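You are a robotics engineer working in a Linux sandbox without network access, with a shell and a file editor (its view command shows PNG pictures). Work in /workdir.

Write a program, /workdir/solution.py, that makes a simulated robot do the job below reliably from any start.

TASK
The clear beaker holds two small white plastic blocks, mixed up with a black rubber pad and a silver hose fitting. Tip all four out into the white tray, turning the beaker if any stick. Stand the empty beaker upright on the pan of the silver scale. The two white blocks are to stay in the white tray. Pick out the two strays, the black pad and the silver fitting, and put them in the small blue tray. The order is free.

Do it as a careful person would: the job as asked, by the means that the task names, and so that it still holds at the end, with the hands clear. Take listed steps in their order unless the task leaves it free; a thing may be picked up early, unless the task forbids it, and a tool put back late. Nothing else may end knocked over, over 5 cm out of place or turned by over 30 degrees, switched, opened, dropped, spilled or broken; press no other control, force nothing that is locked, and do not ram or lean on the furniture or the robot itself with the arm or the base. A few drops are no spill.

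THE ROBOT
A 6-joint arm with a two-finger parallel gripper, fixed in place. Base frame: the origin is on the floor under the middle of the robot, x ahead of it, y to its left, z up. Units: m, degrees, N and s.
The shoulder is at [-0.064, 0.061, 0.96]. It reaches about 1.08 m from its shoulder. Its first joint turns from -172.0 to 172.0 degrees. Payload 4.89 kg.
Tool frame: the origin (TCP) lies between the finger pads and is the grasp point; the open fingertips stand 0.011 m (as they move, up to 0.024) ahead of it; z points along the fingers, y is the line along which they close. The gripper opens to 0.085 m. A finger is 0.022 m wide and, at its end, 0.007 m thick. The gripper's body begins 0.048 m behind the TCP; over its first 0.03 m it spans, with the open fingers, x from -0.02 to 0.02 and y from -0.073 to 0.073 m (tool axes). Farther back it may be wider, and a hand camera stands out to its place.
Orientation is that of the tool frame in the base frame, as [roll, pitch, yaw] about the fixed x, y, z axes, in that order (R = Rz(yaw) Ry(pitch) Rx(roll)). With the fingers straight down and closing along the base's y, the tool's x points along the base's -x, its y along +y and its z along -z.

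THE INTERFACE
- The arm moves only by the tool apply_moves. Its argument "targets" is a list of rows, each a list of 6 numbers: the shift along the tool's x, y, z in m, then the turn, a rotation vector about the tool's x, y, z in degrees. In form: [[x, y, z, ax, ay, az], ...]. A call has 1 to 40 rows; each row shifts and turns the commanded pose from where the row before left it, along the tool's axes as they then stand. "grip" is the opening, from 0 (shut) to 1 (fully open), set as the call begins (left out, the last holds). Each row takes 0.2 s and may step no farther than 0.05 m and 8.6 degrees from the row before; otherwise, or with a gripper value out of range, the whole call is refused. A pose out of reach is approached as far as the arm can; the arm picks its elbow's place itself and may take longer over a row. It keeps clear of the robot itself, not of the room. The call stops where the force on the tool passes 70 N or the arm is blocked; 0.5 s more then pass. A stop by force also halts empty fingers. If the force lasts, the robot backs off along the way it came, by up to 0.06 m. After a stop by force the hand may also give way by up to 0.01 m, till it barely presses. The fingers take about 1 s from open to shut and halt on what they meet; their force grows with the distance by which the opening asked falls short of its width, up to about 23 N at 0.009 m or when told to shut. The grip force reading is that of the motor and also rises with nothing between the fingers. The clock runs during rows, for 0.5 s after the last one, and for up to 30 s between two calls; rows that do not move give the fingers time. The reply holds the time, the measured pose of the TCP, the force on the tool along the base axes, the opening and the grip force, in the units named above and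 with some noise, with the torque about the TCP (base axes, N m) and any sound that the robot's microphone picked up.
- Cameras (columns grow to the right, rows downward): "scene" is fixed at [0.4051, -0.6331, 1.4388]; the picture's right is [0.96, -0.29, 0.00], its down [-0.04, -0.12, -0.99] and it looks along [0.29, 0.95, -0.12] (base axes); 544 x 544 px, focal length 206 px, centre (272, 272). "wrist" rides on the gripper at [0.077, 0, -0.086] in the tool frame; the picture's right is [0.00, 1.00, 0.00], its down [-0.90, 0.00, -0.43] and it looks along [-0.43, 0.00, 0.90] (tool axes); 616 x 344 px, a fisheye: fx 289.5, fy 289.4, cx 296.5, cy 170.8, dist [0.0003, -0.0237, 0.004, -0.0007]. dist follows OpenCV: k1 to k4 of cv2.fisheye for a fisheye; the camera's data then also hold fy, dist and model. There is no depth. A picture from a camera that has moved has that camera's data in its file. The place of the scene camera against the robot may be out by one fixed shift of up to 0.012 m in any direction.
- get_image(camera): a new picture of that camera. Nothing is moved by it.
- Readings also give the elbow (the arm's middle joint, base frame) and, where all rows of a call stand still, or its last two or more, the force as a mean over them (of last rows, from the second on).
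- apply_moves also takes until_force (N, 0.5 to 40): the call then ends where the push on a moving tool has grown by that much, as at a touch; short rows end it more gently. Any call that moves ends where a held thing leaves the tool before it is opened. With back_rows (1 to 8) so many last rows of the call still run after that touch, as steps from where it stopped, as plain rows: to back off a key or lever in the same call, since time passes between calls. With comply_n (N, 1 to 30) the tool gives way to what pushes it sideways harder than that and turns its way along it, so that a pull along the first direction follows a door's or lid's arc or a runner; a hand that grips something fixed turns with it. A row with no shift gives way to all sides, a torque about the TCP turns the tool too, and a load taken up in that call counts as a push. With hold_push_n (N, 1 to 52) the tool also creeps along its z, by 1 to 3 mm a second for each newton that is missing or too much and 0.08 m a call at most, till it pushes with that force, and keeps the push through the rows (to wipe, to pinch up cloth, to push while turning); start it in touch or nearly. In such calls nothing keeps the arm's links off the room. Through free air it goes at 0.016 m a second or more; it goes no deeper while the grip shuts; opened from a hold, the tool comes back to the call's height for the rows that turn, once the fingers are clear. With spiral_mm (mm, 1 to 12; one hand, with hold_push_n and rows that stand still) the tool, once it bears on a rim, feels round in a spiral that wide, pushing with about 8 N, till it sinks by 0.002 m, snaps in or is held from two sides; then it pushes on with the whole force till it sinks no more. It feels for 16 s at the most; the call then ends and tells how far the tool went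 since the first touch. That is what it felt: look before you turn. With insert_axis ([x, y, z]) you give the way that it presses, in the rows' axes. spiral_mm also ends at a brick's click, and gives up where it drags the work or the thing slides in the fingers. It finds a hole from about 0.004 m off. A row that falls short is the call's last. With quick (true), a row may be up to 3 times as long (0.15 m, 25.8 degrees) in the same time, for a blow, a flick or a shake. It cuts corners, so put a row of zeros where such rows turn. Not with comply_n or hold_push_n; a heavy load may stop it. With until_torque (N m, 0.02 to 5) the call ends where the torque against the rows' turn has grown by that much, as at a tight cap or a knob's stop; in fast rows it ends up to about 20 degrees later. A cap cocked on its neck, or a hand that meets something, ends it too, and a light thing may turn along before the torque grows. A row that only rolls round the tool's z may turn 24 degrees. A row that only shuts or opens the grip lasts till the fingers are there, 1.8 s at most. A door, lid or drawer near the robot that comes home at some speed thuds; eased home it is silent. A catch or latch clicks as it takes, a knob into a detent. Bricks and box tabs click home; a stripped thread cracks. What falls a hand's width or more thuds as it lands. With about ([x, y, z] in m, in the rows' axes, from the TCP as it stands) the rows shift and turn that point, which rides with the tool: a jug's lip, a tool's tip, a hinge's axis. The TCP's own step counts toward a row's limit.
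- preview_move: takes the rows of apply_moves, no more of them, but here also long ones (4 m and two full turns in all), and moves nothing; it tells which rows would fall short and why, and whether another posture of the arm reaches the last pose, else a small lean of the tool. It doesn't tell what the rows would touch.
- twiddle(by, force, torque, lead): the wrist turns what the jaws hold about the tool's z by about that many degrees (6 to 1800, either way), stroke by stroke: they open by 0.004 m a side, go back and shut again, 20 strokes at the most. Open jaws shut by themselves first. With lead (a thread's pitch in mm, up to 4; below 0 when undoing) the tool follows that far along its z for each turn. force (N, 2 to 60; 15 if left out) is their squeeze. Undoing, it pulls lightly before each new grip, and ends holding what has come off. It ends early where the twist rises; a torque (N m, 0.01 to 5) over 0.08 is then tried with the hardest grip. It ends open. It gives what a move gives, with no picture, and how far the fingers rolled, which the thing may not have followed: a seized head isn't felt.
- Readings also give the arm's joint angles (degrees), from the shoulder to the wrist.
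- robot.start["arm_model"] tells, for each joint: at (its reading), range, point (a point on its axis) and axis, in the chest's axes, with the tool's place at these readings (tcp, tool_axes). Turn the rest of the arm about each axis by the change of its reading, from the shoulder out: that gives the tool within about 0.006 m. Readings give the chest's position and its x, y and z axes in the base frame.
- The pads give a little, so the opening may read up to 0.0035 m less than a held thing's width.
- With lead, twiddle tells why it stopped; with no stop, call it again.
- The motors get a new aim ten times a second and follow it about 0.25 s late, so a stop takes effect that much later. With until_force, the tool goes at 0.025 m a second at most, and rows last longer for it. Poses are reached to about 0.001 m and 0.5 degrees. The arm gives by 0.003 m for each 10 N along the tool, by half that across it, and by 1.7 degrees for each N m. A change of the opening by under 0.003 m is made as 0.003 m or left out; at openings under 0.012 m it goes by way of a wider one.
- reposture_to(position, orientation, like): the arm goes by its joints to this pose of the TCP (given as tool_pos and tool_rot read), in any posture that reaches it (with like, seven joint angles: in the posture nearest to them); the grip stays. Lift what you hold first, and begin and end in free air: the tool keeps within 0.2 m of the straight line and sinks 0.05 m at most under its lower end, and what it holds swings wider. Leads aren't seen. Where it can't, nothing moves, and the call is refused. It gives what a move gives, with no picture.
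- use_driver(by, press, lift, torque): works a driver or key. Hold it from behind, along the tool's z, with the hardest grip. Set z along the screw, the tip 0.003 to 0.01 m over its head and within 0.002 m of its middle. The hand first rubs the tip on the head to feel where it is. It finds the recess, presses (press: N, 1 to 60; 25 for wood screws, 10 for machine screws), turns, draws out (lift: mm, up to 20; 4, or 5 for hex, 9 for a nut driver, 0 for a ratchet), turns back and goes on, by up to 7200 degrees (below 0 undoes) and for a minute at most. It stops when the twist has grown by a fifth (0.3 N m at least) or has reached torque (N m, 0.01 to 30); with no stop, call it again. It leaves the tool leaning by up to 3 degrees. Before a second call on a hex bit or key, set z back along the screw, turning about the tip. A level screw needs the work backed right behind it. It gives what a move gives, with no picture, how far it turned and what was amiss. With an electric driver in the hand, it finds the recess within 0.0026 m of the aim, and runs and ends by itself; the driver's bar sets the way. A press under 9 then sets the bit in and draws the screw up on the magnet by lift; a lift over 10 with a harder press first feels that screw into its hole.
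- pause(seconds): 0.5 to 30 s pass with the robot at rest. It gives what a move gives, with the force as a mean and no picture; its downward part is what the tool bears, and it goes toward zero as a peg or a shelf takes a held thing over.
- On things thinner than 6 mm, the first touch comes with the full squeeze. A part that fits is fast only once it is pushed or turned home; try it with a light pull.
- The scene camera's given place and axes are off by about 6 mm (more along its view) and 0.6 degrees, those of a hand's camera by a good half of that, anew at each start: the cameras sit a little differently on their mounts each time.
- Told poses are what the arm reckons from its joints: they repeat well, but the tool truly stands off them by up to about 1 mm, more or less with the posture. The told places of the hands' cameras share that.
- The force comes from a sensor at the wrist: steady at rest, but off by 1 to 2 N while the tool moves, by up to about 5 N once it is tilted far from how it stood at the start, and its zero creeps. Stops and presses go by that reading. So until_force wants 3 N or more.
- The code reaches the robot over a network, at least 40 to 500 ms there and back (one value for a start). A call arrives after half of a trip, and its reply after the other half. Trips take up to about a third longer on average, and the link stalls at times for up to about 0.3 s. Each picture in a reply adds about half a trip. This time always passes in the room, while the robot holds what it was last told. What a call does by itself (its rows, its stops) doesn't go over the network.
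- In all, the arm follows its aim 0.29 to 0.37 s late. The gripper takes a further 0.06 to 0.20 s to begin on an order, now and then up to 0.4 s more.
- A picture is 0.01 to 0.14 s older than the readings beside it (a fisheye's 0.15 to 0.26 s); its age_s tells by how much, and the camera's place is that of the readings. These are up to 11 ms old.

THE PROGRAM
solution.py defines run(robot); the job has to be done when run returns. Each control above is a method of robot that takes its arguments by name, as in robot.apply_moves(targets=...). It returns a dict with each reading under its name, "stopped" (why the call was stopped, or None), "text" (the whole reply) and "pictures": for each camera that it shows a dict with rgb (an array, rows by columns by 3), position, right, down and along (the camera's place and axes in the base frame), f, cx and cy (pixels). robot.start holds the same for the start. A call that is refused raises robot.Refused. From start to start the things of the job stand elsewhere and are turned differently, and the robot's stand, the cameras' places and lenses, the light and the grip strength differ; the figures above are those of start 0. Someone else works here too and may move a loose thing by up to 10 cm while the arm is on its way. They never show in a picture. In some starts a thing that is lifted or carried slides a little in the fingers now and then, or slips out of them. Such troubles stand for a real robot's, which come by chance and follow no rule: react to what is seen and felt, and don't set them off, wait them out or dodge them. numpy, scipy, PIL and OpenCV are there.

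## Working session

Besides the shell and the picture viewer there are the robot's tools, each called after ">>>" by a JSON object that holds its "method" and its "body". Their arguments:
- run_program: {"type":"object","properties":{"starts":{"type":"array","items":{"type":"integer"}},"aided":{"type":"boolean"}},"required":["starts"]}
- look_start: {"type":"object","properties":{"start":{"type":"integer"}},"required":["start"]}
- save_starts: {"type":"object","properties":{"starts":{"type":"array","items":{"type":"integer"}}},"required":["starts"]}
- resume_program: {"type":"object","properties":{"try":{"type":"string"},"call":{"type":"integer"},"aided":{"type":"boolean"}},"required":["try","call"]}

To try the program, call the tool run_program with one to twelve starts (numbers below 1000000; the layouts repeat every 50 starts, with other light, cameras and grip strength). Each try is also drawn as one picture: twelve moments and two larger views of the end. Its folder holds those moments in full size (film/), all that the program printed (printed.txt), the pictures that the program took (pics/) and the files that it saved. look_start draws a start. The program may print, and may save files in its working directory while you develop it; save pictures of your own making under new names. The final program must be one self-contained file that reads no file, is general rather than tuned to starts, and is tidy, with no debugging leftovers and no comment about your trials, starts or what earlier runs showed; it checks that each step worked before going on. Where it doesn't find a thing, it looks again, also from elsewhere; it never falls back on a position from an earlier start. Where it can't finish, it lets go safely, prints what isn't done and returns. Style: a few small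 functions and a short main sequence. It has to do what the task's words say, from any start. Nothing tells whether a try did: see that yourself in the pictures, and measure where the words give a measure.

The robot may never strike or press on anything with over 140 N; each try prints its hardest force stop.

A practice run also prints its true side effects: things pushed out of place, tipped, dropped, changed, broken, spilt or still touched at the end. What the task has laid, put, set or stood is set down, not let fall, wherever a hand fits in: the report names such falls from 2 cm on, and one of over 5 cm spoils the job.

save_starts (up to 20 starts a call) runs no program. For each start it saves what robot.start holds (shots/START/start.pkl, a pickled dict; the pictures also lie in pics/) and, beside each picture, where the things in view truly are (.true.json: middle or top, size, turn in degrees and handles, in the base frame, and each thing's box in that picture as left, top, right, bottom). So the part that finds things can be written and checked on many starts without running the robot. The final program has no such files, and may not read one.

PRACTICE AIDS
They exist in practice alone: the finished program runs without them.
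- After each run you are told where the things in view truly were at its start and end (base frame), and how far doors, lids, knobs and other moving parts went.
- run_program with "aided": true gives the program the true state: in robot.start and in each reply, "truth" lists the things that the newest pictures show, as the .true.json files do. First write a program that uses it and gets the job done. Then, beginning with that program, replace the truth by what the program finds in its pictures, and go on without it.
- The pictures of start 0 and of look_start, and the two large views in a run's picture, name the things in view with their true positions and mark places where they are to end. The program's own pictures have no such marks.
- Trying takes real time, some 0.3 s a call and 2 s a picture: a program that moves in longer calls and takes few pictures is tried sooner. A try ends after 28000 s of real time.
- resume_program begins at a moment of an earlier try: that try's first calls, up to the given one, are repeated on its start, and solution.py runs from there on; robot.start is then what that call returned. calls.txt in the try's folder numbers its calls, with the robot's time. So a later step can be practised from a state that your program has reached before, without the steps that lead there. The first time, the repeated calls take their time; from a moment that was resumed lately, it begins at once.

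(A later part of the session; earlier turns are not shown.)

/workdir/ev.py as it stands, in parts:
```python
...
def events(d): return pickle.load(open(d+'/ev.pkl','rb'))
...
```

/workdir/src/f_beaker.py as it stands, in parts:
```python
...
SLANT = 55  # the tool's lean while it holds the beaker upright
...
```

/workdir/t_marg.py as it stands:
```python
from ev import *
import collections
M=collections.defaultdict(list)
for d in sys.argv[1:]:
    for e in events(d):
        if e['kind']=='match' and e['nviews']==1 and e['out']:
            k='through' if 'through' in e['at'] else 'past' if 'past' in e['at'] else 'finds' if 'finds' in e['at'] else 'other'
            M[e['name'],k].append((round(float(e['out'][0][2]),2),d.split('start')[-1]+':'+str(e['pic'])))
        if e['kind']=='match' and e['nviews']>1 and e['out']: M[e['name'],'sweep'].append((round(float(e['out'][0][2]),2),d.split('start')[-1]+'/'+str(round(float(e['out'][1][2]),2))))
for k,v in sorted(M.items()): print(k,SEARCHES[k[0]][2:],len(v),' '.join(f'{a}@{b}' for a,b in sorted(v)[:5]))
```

```bash
cd /workdir; python ev.py p runs/045_start178 runs/045_start185 runs/045_start167 | cut -c1-330; python t_marg.py runs/045_*; python - <<'E'
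from ev import *
print([(d[-3:],[(SLANT-e['out'][0]) for e in events(d) if e['kind']=='hold_of']) for d in sorted(glob.glob('runs/045*'))][:1])
E
```

```text
== runs/045_start178
  plan_pour -80;  shows_through_beaker True;   #65 t170 attempts/weigh/stand_beaker/feel/follow {'until_force': 4} z0.8844 w70.4 f[-0.3  0.9  2.6] stopped in row 23: the force on the tool changed by as much 
  is_on_pan True;
  parts pic20 fitting7:0.87 pad9:0.63 block10:0.97 block17:0.97;
  parts pic21 fitting7:0.89 pad6:0.78 block10:0.97 block17:0.97;  pick fitting merit5.3 w15 o24 16.1;  covered_in [];  covered_in [352];
  parts pic24 pad6:0.78 block10:0.96 block17:0.96;  drag_free drag ;   #109 t282 sort_strays/drag_free/lower/feel/follow {'until_force': 4} z0.8434 w0.0 f[ 0.3 -0.3  0.7] stopped in row 11: the force on the tool changed by as much 

  parts pic25 pad6:0.83 block10:0.96 block17:0.96;  move_aside block merit5.5 w10 o19 ;  pick block merit5.5 w10 o19 10.3;
  parts pic26 pad6:0.87 block10:0.97 block17:0.97;  move_aside block merit0.6 w24 o33 ;  pick block merit0.6 w24 o33 23.9;   #142 t375 sort_strays/move_aside/set_down/feel/follow {'until_force': 4} z0.8295 w22.8 f[-0.3 -0.7  0.4] stopped in row 14: the force on the tool changed by as much 

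  parts pic27 pad6:0.93 block10:0.97 block17:0.96;  drag_free drag ;   #154 t411 sort_strays/drag_free/lower/feel/follow {'until_force': 4} z0.8422 w0.0 f[-0.1  0.4  0.8] stopped in row 12: the force on the tool changed by as much 

  parts pic28 pad9:0.62 block10:0.97 block17:0.96;  pick pad merit5.5 w14 o23 14.5;  covered_in [358];  covered_in [348, 132];  is_on_pan True;
  parts pic33 block17:0.97 block10:0.95;
== runs/045_start185
  plan_pour -67;  shows_through_beaker True;   #65 t187 attempts/weigh/stand_beaker/feel/follow {'until_force': 4} z0.8847 w69.3 f[2.8 0.4 1.5] stopped in row 23: the force on the tool changed by as much 
  is_on_pan True;
  parts pic20 fitting7:0.76 pad6:0.94 block17:0.97 block17:0.94;
  parts pic21 fitting7:0.78 pad6:0.93 block17:0.97 block17:0.95;  pick pad merit5.5 w14 o23 14.5;  covered_in [];  covered_in [227];
  parts pic24 fitting7:0.78 block17:0.96 block17:0.95;  drag_free drag ;   #108 t308 sort_strays/drag_free/lower/feel/follow {'until_force': 4} z0.8414 w15.9 f[ 0.6 -0.3  1.6] stopped in row 13: the force on the tool changed by as much 

  parts pic25 fitting7:0.77 block17:0.96 block17:0.95;  pick fitting merit4.2 w15 o24 15.9;  covered_in [228];  covered_in [218, 333];  is_on_pan True;
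  parts pic30 block17:0.97 block17:0.95;
== runs/045_start167
  plan_pour -69;  shows_through_beaker True;   #65 t167 attempts/weigh/stand_beaker/feel/follow {'until_force': 4} z0.8861 w69.9 f[ 0.   0.5 -0.4] stopped in row 22: the force on the tool changed by as much 
  is_on_pan True;
  parts pic20 fitting7:0.75 pad6:0.91 block17:0.97 block17:0.97;
  parts pic21 fitting7:0.76 pad6:0.91 block17:0.96 block17:0.96;  move_aside block merit4.9 w10 o19 ;  pick block merit4.9 w10 o19 10.7;   #89 t228 sort_strays/move_aside/set_down/feel/follow {'until_force': 4} z0.8305 w10.7 f[ 0.7 -0.3  0.3] stopped in row 14: the force on the tool changed by as much 

  parts pic22 fitting7:0.77 pad6:0.91 block17:0.97 block17:0.95;  pick pad merit4.7 w14 o23 14.1;  covered_in [];   #109 t286 sort_strays/move_to_blue/set_down/feel/follow {'until_force': 4} z0.8303 w14.1 f[0.2 0.1 0.6] stopped in row 14: the force on the tool changed by as much 
  covered_in [215];
  parts pic25 fitting7:0.76 block17:0.97 block17:0.95;  pick fitting merit2.8 w15 o24 13.7;  covered_in [222];  covered_in [215, 325];  is_on_pan True;
  parts pic30 block17:0.97 block17:0.97;
('beaker', 'finds') (0.41, 0.48) 12 0.72@167:10 0.74@184:10 0.75@161:10 0.75@162:10 0.75@172:10
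('beaker', 'other') (0.41, 0.48) 36 0.75@161:11 0.76@167:11 0.78@167:19 0.78@172:11 0.81@161:29
('beaker', 'sweep') (0.41, 0.48) 12 0.52@170/0.31 0.54@162/0.32 0.57@161/0.31 0.63@178/0.3 0.67@185/0.28
('blue tray', 'finds') (0.45, 0.55) 12 0.96@161:7 0.96@164:7 0.97@162:7 0.97@167:7 0.97@170:7
('blue tray', 'other') (0.45, 0.55) 48 0.87@177:25 0.9@177:22 0.91@166:22 0.91@174:26 0.91@178:29
('blue tray', 'sweep') (0.45, 0.55) 12 0.81@162/0.01 0.84@161/0.03 0.84@164/0.03 0.86@185/0.03 0.87@177/0.03
('scale', 'finds') (0.35, 0.28) 12 0.51@167:8 0.53@170:8 0.54@162:8 0.54@184:8 0.56@161:8
('scale', 'other') (0.35, 0.28) 24 0.45@184:18 0.47@161:28 0.49@164:18 0.49@172:27 0.49@184:27
('scale', 'past') (0.35, 0.28) 13 0.21@174:16 0.53@162:16 0.55@185:16 0.57@166:16 0.57@172:16
('scale', 'sweep') (0.35, 0.28) 12 0.6@161/0.29 0.63@178/0.37 0.69@177/0.27 0.74@170/0.28 0.74@185/0.29
('white tray', 'finds') (0.17, 0.32) 12 0.84@162:9 0.94@167:9 0.95@170:9 0.95@172:9 0.95@184:9
('white tray', 'other') (0.17, 0.32) 55 0.87@166:29 0.89@167:20 0.9@162:29 0.9@166:21 0.9@166:24
('white tray', 'past') (0.17, 0.32) 12 0.6@162:13 0.7@178:13 0.71@170:13 0.75@174:13 0.76@184:13
('white tray', 'sweep') (0.17, 0.32) 12 0.45@161/0.09 0.47@162/0.06 0.49@184/0.09 0.53@164/0.08 0.53@170/0.09
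('white tray', 'through') (0.17, 0.32) 12 0.37@162:14 0.6@174:14 0.6@184:14 0.62@164:14 0.65@170:14
[('161', [])]
```

View /workdir/tmp/a.jpg

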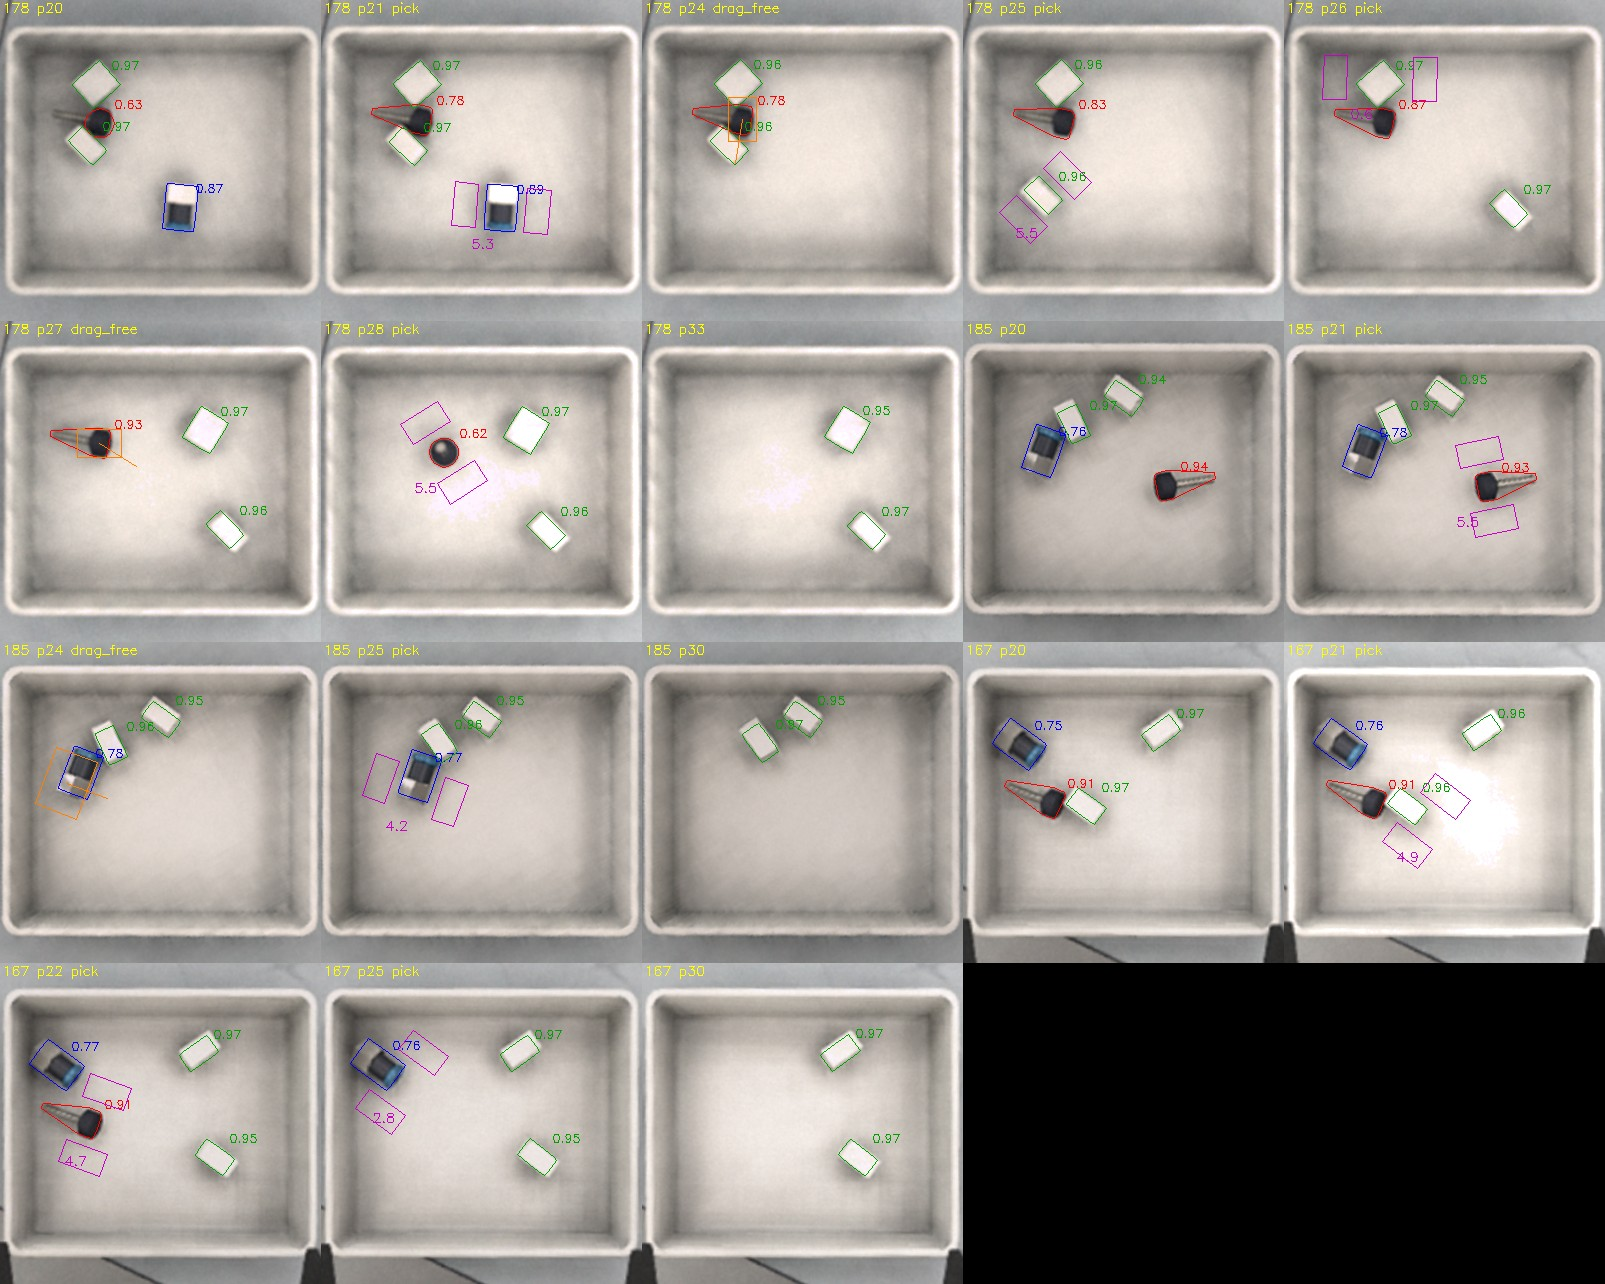

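```bash
cd /workdir && ls && cat build.sh && wc -l src/*.py
```

```text
base.py
build.sh
dev.py
ev.py
exp1.py
exp2.py
exp3.py
harness.py
kin.py
lsheet.py
mkres.py
pics
probe.py
resume.py
runs
see.py
sheet.py
shots
solution.py
src
start0
t2.py
t_b3.py
t_bl.py
t_blk.py
t_blk2.py
t_blk3.py
t_blob.py
t_block.py
t_blue.py
t_blue2.py
t_bset.py
t_c2.py
t_close.py
t_cres.py
t_cues.py
t_dr.py
t_drag.py
t_end.py
t_glass.py
t_hand.py
t_head.py
t_hex.py
t_hold.py
t_hold10.py
t_hold11.py
t_hold2.py
t_hold3.py
t_hold4.py
t_hold5.py
t_hold6.py
t_hold7.py
t_hold8.py
t_hold9.py
t_land.py
t_light.py
t_lost.py
t_marg.py
t_moved.py
t_obl.py
t_parts.py
t_plan.py
t_plan2.py
t_pour.py
t_s2.py
t_sc3.py
t_scale.py
t_scale_set.py
t_sim.py
t_sim2.py
t_slip.py
t_survey.py
t_survey2.py
t_survey3.py
t_sw.py
t_swing.py
t_swing2.py
t_swing3.py
t_swing4.py
t_tr.py
t_w.py
t_x.py
tab.py
test_drag.py
tmp
#!/bin/bash
# build.sh final | dev | assist
cd /workdir; cat src/[a-z]_*.py > solution.py
[ "$1" = dev ] && { echo "ASSIST=False" >> solution.py; cat harness.py >> solution.py; }
[ "$1" = assist ] && { echo "ASSIST=True" >> solution.py; cat harness.py >> solution.py; }
python -c "import solution" && wc -l solution.py
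  141 src/a_arm.py
   71 src/b_see.py
  164 src/c_shapes.py
  171 src/d_parts.py
  116 src/e_eye.py
  148 src/f_beaker.py
  155 src/g_strays.py
   33 src/h_main.py
  999 total
```

```bash
cd /workdir && cat src/a_*.py src/b_*.py src/c_*.py
```

```text
"""Tip a beaker out into the white tray, stand it on the scale and move the two strays to the blue tray.

Spots on the bench are complex numbers x + iy in the base frame; lengths are in m, angles in degrees.
"""
from collections import Counter, namedtuple
from contextlib import suppress

import cv2
import numpy as np
from scipy import ndimage, optimize
from scipy.spatial.transform import Rotation

BENCH = 0.8
PAN = BENCH + 0.018
TRAY_FLOOR = BENCH + 0.004
OPEN = 0.085
CAMERA = (0.0768, 0, -0.0859)

# The tool leans from straight down toward its heading; at roll 0 the camera trails behind it.
Pose = namedtuple("Pose", "spot z heading lean roll", defaults=(0, 0))


class Trouble(Exception):
    """A step did not work."""


def cis(angle):
    return np.exp(1j * np.radians(angle))


def wrap(angle, period=360):
    return (angle + period / 2) % period - period / 2


def frame(pose):
    turn = Rotation.from_euler("ZYZ", [pose.heading, 180 - pose.lean, pose.roll], degrees=True)
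    return np.array([pose.spot.real, pose.spot.imag, pose.z]), turn


def placing(point, pose):
    """The tool pose that brings a point of the tool frame, not the TCP, to the pose's place."""
    x, y, z = frame(pose)[1].apply(point)
    return pose._replace(spot=pose.spot - complex(x, y), z=pose.z - z)


def raised(pose, height, shift=0):
    return pose._replace(spot=pose.spot + shift, z=pose.z + height)


# ---------------------------------------------------------------- moving

class Arm:
    def __init__(self, robot):
        self.robot, self.reading = robot, robot.start
        self.column = complex(*robot.start["arm_model"]["point"][0][:2])
        self.shoulder = robot.start["chest position"][2]
        (x, y, z), joints = robot.start["tool_pos"], robot.start["joint angles"]
        heading = self.bearing(complex(x, y))
        self.pose = Pose(complex(x, y), z, heading, 0, heading + joints[-1] - joints[0])
        self.taken = None  # the pose at which the small part in the fingers was picked up

    @property
    def width(self):
        return self.reading["width"]

    @property
    def has_beaker(self):
        return 0.05 < self.width < 0.08

    def measured(self):
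        return np.array(self.reading["tool_pos"]), Rotation.from_euler("xyz", self.reading["tool_rot"], degrees=True)

    def bearing(self, spot):
        return np.angle(spot - self.column, deg=True)

    def radius(self, spot):
        return abs(spot - self.column)

    def least_lean(self, poses):
        """The first of these poses at which the arm is not stretched straight."""
        for pose in poses:
            wrist = placing((0, 0, 0.242), pose)
            if np.hypot(self.radius(wrist.spot) - 0.1, wrist.z - self.shoulder) < 0.8:
                return pose
        raise Trouble("it is out of reach")

    def path(self, poses, pace):
        """Small steps through the poses, on arcs round the robot's column."""
        def polar(pose):
            return np.array([self.radius(pose.spot), self.bearing(pose.spot), *pose[1:]])
        steps = [self.pose]
        for pose in poses:
            a, b = polar(steps[-1]), polar(pose)
            d = abs(b - a)
            length = np.linalg.norm([d[0], max(a[0], b[0]) * np.radians(d[1]), d[2]])
            count = int(max(length / 0.04, d[3:].sum() / 7.5) / pace) + 1
            steps += [Pose(self.column + r * cis(t), *rest) for r, t, *rest in np.linspace(a, b, count + 1)[1:]]
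        return steps

    def rows(self, steps):
        frames = [self.measured(), *map(frame, steps)]
        return [[*r.inv().apply(q - p).tolist(), *(r.inv() * s).as_rotvec(degrees=True).tolist()]
                for (p, r), (q, s) in zip(frames, frames[1:])]

    def reaches(self, poses):
        return "every row is in reach" in self.robot.preview_move(targets=self.rows(self.path(poses, 4))[:40])["text"]

    def follow(self, steps, **options):
        """Runs the steps and tells whether the tool got to the last one."""
        rows = self.rows(steps)
        for first in range(0, len(rows), 40):
            self.reading = self.robot.apply_moves(targets=rows[first:first + 40], **options)
            if self.reading["stopped"]:
                break
        position, turn = self.measured()
        misses = [np.linalg.norm(p - position) + 0.3 * (turn.inv() * r).magnitude() for p, r in map(frame, steps)]
        arrived = not self.reading["stopped"] and misses[-1] < 0.015
        nearest = steps[int(np.argmin(misses))]
        self.pose = steps[-1] if arrived else nearest._replace(spot=complex(*position[:2]), z=position[2])
        return arrived

    def go(self, *poses, pace=1.0):
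        if not self.follow(self.path(poses, pace)):
            raise Trouble(self.reading["stopped"] or "the arm fell short")

    def feel(self, *poses, pace=0.07):
        """Creeps through the poses; False if a touch ended the move."""
        return self.follow(self.path(poses, pace), until_force=4)

    def travel(self, pose, height=None):
        """Up to a clear height, across and down; a small part is carried just over the white tray's rim."""
        height = height or BENCH + (0.072 if self.width < 0.05 else 0.17)
        self.go(*(p._replace(z=max(p.z, height)) for p in (self.pose, pose)), pose)

    def grip(self, width):
        self.reading = self.robot.apply_moves(targets=[[0] * 6], grip=float(np.clip(width / OPEN, 0, 1)))
        self.taken = None

    def picture(self):
        self.reading = self.robot.apply_moves(targets=[[0] * 6])
        return self.robot.get_image(camera="wrist")["pictures"]["wrist"]


# ---------------------------------------------------------------- seeing

def smooth(image, sigma):
    return cv2.GaussianBlur(image, (0, 0), sigma)


def disc(radius):
    size = 2 * round(radius) + 1
    return cv2.getStructuringElement(cv2.MORPH_ELLIPSE, (size, size))


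def balanced(rgb):
    """The picture without its colour cast; what is overexposed stays white."""
    usable = rgb[(rgb.min(2) > 50) & (rgb.max(2) < 250)]
    neutral = rgb / np.median(usable / usable.mean(1, keepdims=True), 0)
    return np.where(rgb < 250, neutral, neutral.max(2, keepdims=True))


class View:
    """A picture of the hand camera; shift corrects the camera's place, clear marks the usable pixels."""

    def __init__(self, picture, shift, clear=None):
        self.lens, self.rgb, self.clear = picture, balanced(np.float32(picture["rgb"])), clear
        self.axes = np.array([picture["right"], picture["down"], picture["along"]])
        self.origin = np.array(picture["position"]) + shift @ self.axes

    def pixels(self, points):
        x, y, z = np.moveaxis((points - self.origin) @ self.axes.T, -1, 0)
        r = np.hypot(x, y) + 1e-9
        angle = np.arctan2(r, z)
        scale = angle * np.polyval([*self.lens["dist"][::-1], 1], np.minimum(angle, 1.5) ** 2) / r
        return np.float32([self.lens["cx"] + self.lens["f"] * scale * x, self.lens["cy"] + self.lens["fy"] * scale * y])

    def flat(self, points):
        """The colours at a grid of points, and which of the points are in view."""
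        u, v = self.pixels(points)
        rgb = cv2.remap(self.rgb, u, v, cv2.INTER_CUBIC, borderMode=cv2.BORDER_REPLICATE).clip(0)
        return rgb, cv2.remap(np.float32(self.clear), u, v, cv2.INTER_LINEAR) > 0.99


def finger_mask(light):
    dark = ndimage.binary_opening(light < 0.6 * np.median(light[150:190, 150:450]), iterations=2)
    labels = ndimage.label(dark)[0]
    return ndimage.binary_fill_holes(dark & np.isin(labels, labels[-1]))


def fingertip(light, mask, columns):
    """The pixel of a fingertip's inner corner; the columns run outward over that finger."""
    def fall(profile):
        drops = np.maximum(-np.diff(profile), 0) ** 2 + 1e-9
        return np.average(np.arange(len(drops)) + 0.5, weights=drops)
    light, mask = light[:, columns], mask[:, columns]
    top = np.argmax(mask.sum(1) >= 8)
    row = top - 5 + fall(light[top - 5:top + 6, np.flatnonzero(mask[top + 1])[2:-2]].mean(1))
    rows = np.arange(top + 4, top + 22)
    inner = [k - 4 + fall(light[r, k - 4:k + 5]) for r, k in zip(rows, np.argmax(mask[rows], 1))]
    return columns[0] + (columns[1] - columns[0]) * np.polyval(np.polyfit(rows, inner, 1), row), row


def calibrate(pictures, position, turn):
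    """The camera's shift on its mount and its free pixels, from the open fingers in these pictures."""
    light = smooth(np.float32(np.max([p["rgb"].mean(2) for p in pictures], 0)), 0.7)
    mask = finger_mask(light)
    middle = round(pictures[-1]["cx"])
    seen = np.transpose([fingertip(light, mask, middle + side * np.arange(60, 140)) for side in (-1, 1)])
    tips = position + turn.apply([[0.009, -OPEN / 2, 0.011], [0.009, OPEN / 2, 0.011]])
    fit = optimize.least_squares(lambda s: np.float64(View(pictures[-1], s - 0.1).pixels(tips) - seen).ravel(),
                                 np.full(3, 0.1), diff_step=1e-3)
    return fit.x - 0.1, ~ndimage.binary_dilation(mask, iterations=3)


# Features of a flattened picture. Those with a direction are complex numbers along the normal;
# where its sign means nothing, the normal is squared.

def shade(rgb):
    return np.log(rgb.mean(2) + 20)


def blueness(rgb):
    return (rgb[..., 2] - rgb[..., 0]) / (rgb[..., 2] + rgb[..., 0] + 30)


def slope(image, cell, faint):
    image = smooth(image, max(0.8, 0.0007 / cell))
    rise = (cv2.Sobel(image, -1, 1, 0) + 1j * cv2.Sobel(image, -1, 0, 1)) / 8
    return rise / np.hypot(abs(rise), faint)


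def lines(image, cell, width):
    """Bright lines up to this wide."""
    image = smooth(image, max(0.5, 0.15 * width / cell))
    thin = cv2.morphologyEx(image, cv2.MORPH_TOPHAT, disc(max(2, width / cell)))
    thin = smooth(thin, max(0.8, 0.3 * width / cell))
    xx, yy, xy = (cv2.Sobel(thin, -1, *order) for order in ((2, 0), (0, 2), (1, 1)))
    normal = yy - xx - 2j * xy
    return normal / (abs(normal) + 1e-6) * thin ** 2 / (thin ** 2 + 0.03 ** 2) * (xx + yy < 0)


def patches(image, cell, width, low, high):
    """Patches up to this wide, from 0 where they stand out by low to 1 where they do by high."""
    image = smooth(image, max(0.6, 0.0005 / cell))
    size = 2 * round(width / cell / 2) + 1
    return np.clip((cv2.morphologyEx(image, cv2.MORPH_TOPHAT, np.ones((size, size))) - low) / (high - low), 0, 1)


def plain(rgb, cell):
    """Where no dark or coloured patch is near; thin lines don't count."""
    image = cv2.morphologyEx(np.log(rgb.min(2) + 20), cv2.MORPH_CLOSE, disc(0.004 / cell))
    return 1 - cv2.dilate(patches(-image, cell, 0.05, 0.3, 0.6), disc(0.03 / cell))


FEATURES = {  # name: (power of the normal, function of the picture and its cell size)
    "pale": (0, lambda rgb, cell: (rgb.min(2) > 70) & (np.ptp(rgb, axis=2) < 0.3 * rgb.max(2))),
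    "glare": (0, lambda rgb, cell: rgb.min(2) > 245),
    "plain": (0, plain),
    "blue": (0, lambda rgb, cell: (blueness(rgb) > 0.18) & (rgb[..., 2] > 100)),
    "black": (0, lambda rgb, cell: patches(-shade(rgb), cell, 0.024, 0.3, 0.8)),
    "collar": (0, lambda rgb, cell: patches(blueness(rgb), cell, 0.016, 0.1, 0.25)),
    "mark": (0, lambda rgb, cell: patches(-shade(rgb), cell, 0.024, 0.05, 0.3)),
    "blank": (0, lambda rgb, cell: 1 - patches(-shade(rgb), cell, 0.024, 0.05, 0.3)),
    "bright edge": (1, lambda rgb, cell: slope(shade(rgb), cell, 0.005)),
    "dark edge": (1, lambda rgb, cell: slope(-shade(rgb), cell, 0.04)),
    "edge": (2, lambda rgb, cell: slope(shade(rgb), cell, 0.012) ** 2),
    "blue edge": (1, lambda rgb, cell: slope(blueness(rgb), cell, 0.02)),
    "dark line": (2, lambda rgb, cell: lines(-shade(rgb), cell, 0.004)),
    "bright line": (2, lambda rgb, cell: lines(shade(rgb), cell, 0.005)),
}


def outline(length, width, radius, centre=0):
    """Points round a rectangle with rounded corners, and their inward normals."""
    a, b, points, normals = length / 2 - radius, width / 2 - radius, [], []
    for k, corner in enumerate([a + 1j * b, -a + 1j * b, -a - 1j * b, a - 1j * b]):
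        arc = cis(90 * (k + np.linspace(0, 1, int(radius / 0.0007) + 1, endpoint=False)))
        side, out = np.arange(0, 2 * (a, b)[k % 2], 0.001), 1j ** (k + 1)
        points += [corner + radius * arc, corner + out * (radius + 1j * side)]
        normals += [-arc, np.full(len(side), -out)]
    return centre + np.concatenate(points), np.concatenate(normals)


def area(length, width, radius=0, centre=0):
    """Points that fill a rectangle with rounded corners; their normals mean nothing."""
    step = max(0.001, min(length, width) / 16)
    x, y = np.meshgrid(*(np.linspace(step - size, size - step, round(size / step)) / 2 for size in (length, width)))
    inside = np.hypot(np.maximum(abs(x) - length / 2 + radius, 0), np.maximum(abs(y) - width / 2 + radius, 0)) <= radius
    return centre + (x + 1j * y)[inside], np.ones(inside.sum())


# A shape lies at a height over its ground, looks the same again after a turn by its period, and shows
# each of its cues: (feature, points, normals, the mean support that counts as full). Fingers keep off its body.
Shape = namedtuple("Shape", "name height period cues body", defaults=[None])
Found = namedtuple("Found", "spot yaw score shape ground", defaults=[BENCH])

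BEAKER = Shape("beaker", 0.094, 1, [
    ("dark line", *outline(0.069, 0.069, 0.0345), 1), ("pale", *area(0.069, 0.069, 0.0345), 0.6)])
WHITE_TRAY = Shape("white tray", 0.035, 180, [
    ("bright line", *outline(0.136, 0.116, 0.008), 1), ("edge", *outline(0.132, 0.112, 0.006), 0.5),
    ("pale", *area(0.136, 0.116), 0.75)], np.r_[outline(0.134, 0.114, 0.004)[0], outline(0.14, 0.12, 0.004)[0]])
BLUE_TRAY = Shape("blue tray", 0.012, 180, [
    ("blue edge", *outline(0.06, 0.1, 0.008), 1), ("blue", *area(0.06, 0.1), 0.6)], outline(0.06, 0.1, 0.004)[0])
SCALE = Shape("scale", 0.018, 360, [
    ("edge", *outline(0.167, 0.217, 0.018), 1), ("pale", *area(0.167, 0.217), 0.75),
    ("plain", *area(0.1, 0.1, 0, 0.005j), 0.9),
    ("mark", *area(0.026, 0.016, 0, 0.007 - 0.086j), 0.33),  # the display's digits
    ("blank", *area(0.008, 0.024, 0, 0.035 - 0.086j), 0.9),
    ("mark", *area(0.016, 0.016, 0.008, 0.055 - 0.086j), 0.6)])  # the tare button


def evidence(views, features, centre, count, cell, z):
    """Feature maps of a level square round the centre, each point taken from its nearest views."""
    steps = np.arange(-count, count + 1) * cell
    x, y = np.meshgrid(centre.real + steps, centre.imag + steps)
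    points = np.dstack([x, y, np.full_like(x, z)])
    sums, weights = dict.fromkeys(features, 0), 1e-9
    for view in views:
        rgb, seen = view.flat(points)
        weight = ndimage.minimum_filter(seen, 5) / np.sum((points - view.origin) ** 2, -1) ** 6
        weights = weights + weight
        for name in features:
            sums[name] = sums[name] + weight * FEATURES[name][1](rgb, cell)
    return x + 1j * y, {name: np.complex64(sums[name] / weights) for name in features}


def turned(cue, yaw, cell):
    feature, points, normals, full = cue
    return points * cis(yaw) / cell, (normals * cis(yaw)) ** FEATURES[feature][0] / (len(points) * full)


def score_map(maps, shape, yaw, cell, margin):
    score = 1
    for cue in shape.cues:
        offsets, weights = turned(cue, yaw, cell)
        kernel = np.zeros((2 * margin + 1, 2 * margin + 1), np.complex64)
        np.add.at(kernel, (np.int32(offsets.imag + margin + 0.5), np.int32(offsets.real + margin + 0.5)), weights)
        support = sum(cv2.filter2D(part(maps[cue[0]]).copy(), -1, smooth(part(kernel).copy(), 0.6))
                      for part in (np.real, np.imag) if part(kernel).any())
        score = score * np.clip(support, 0, 1)
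    return score


def refine(maps, shape, column, row, yaw, cell):
    """The best pose near this one (in cells and degrees), and its score."""
    def misfit(pose):
        score = 1
        for cue in shape.cues:
            offsets, weights = turned(cue, pose[2], cell)
            values = ndimage.map_coordinates(maps[cue[0]], [pose[1] + offsets.imag, pose[0] + offsets.real], order=1)
            score *= np.clip(np.vdot(weights, values).real, 0, 1)
        return -score
    start = np.array([column, row, yaw], float)
    fit = optimize.minimize(misfit, start, method="Nelder-Mead",
                            options={"initial_simplex": [start, *(start + np.diag([1, 1, 2]))], "xatol": 0.05})
    return *fit.x, -fit.fun


def best_first(sights):
    return sorted(sights, key=lambda found: -found.score)


def match(views, shape, centre, radius, cell, ground=BENCH, allowed=lambda spots: True):
    """The likeliest places of a shape within the radius round the centre, the best first."""
    size = max(abs(cue[1]).max() for cue in shape.cues)
    margin = int(size / cell) + 3
    spots, maps = evidence(views, {cue[0] for cue in shape.cues}, centre, int(radius / cell) + margin, cell,
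                           ground + shape.height)
    best, yaws, within = np.zeros(spots.shape), np.zeros(spots.shape), (abs(spots - centre) < radius) & allowed(spots)
    for yaw in np.arange(0, shape.period, np.clip(0.4 / size, 3, 12)):
        score = score_map(maps, shape, yaw, cell, margin) * within
        yaws[score > best], best = yaw, np.maximum(best, score)
    peaks = np.argwhere((best == ndimage.maximum_filter(best, margin)) & (best > 0))
    fits = [refine(maps, shape, column, row, yaws[row, column], cell)
            for row, column in sorted(peaks, key=lambda peak: -best[tuple(peak)])[:6]]
    return best_first(Found(spots[0, 0] + cell * complex(x, y), yaw, score, shape, ground) for x, y, yaw, score in fits)
```

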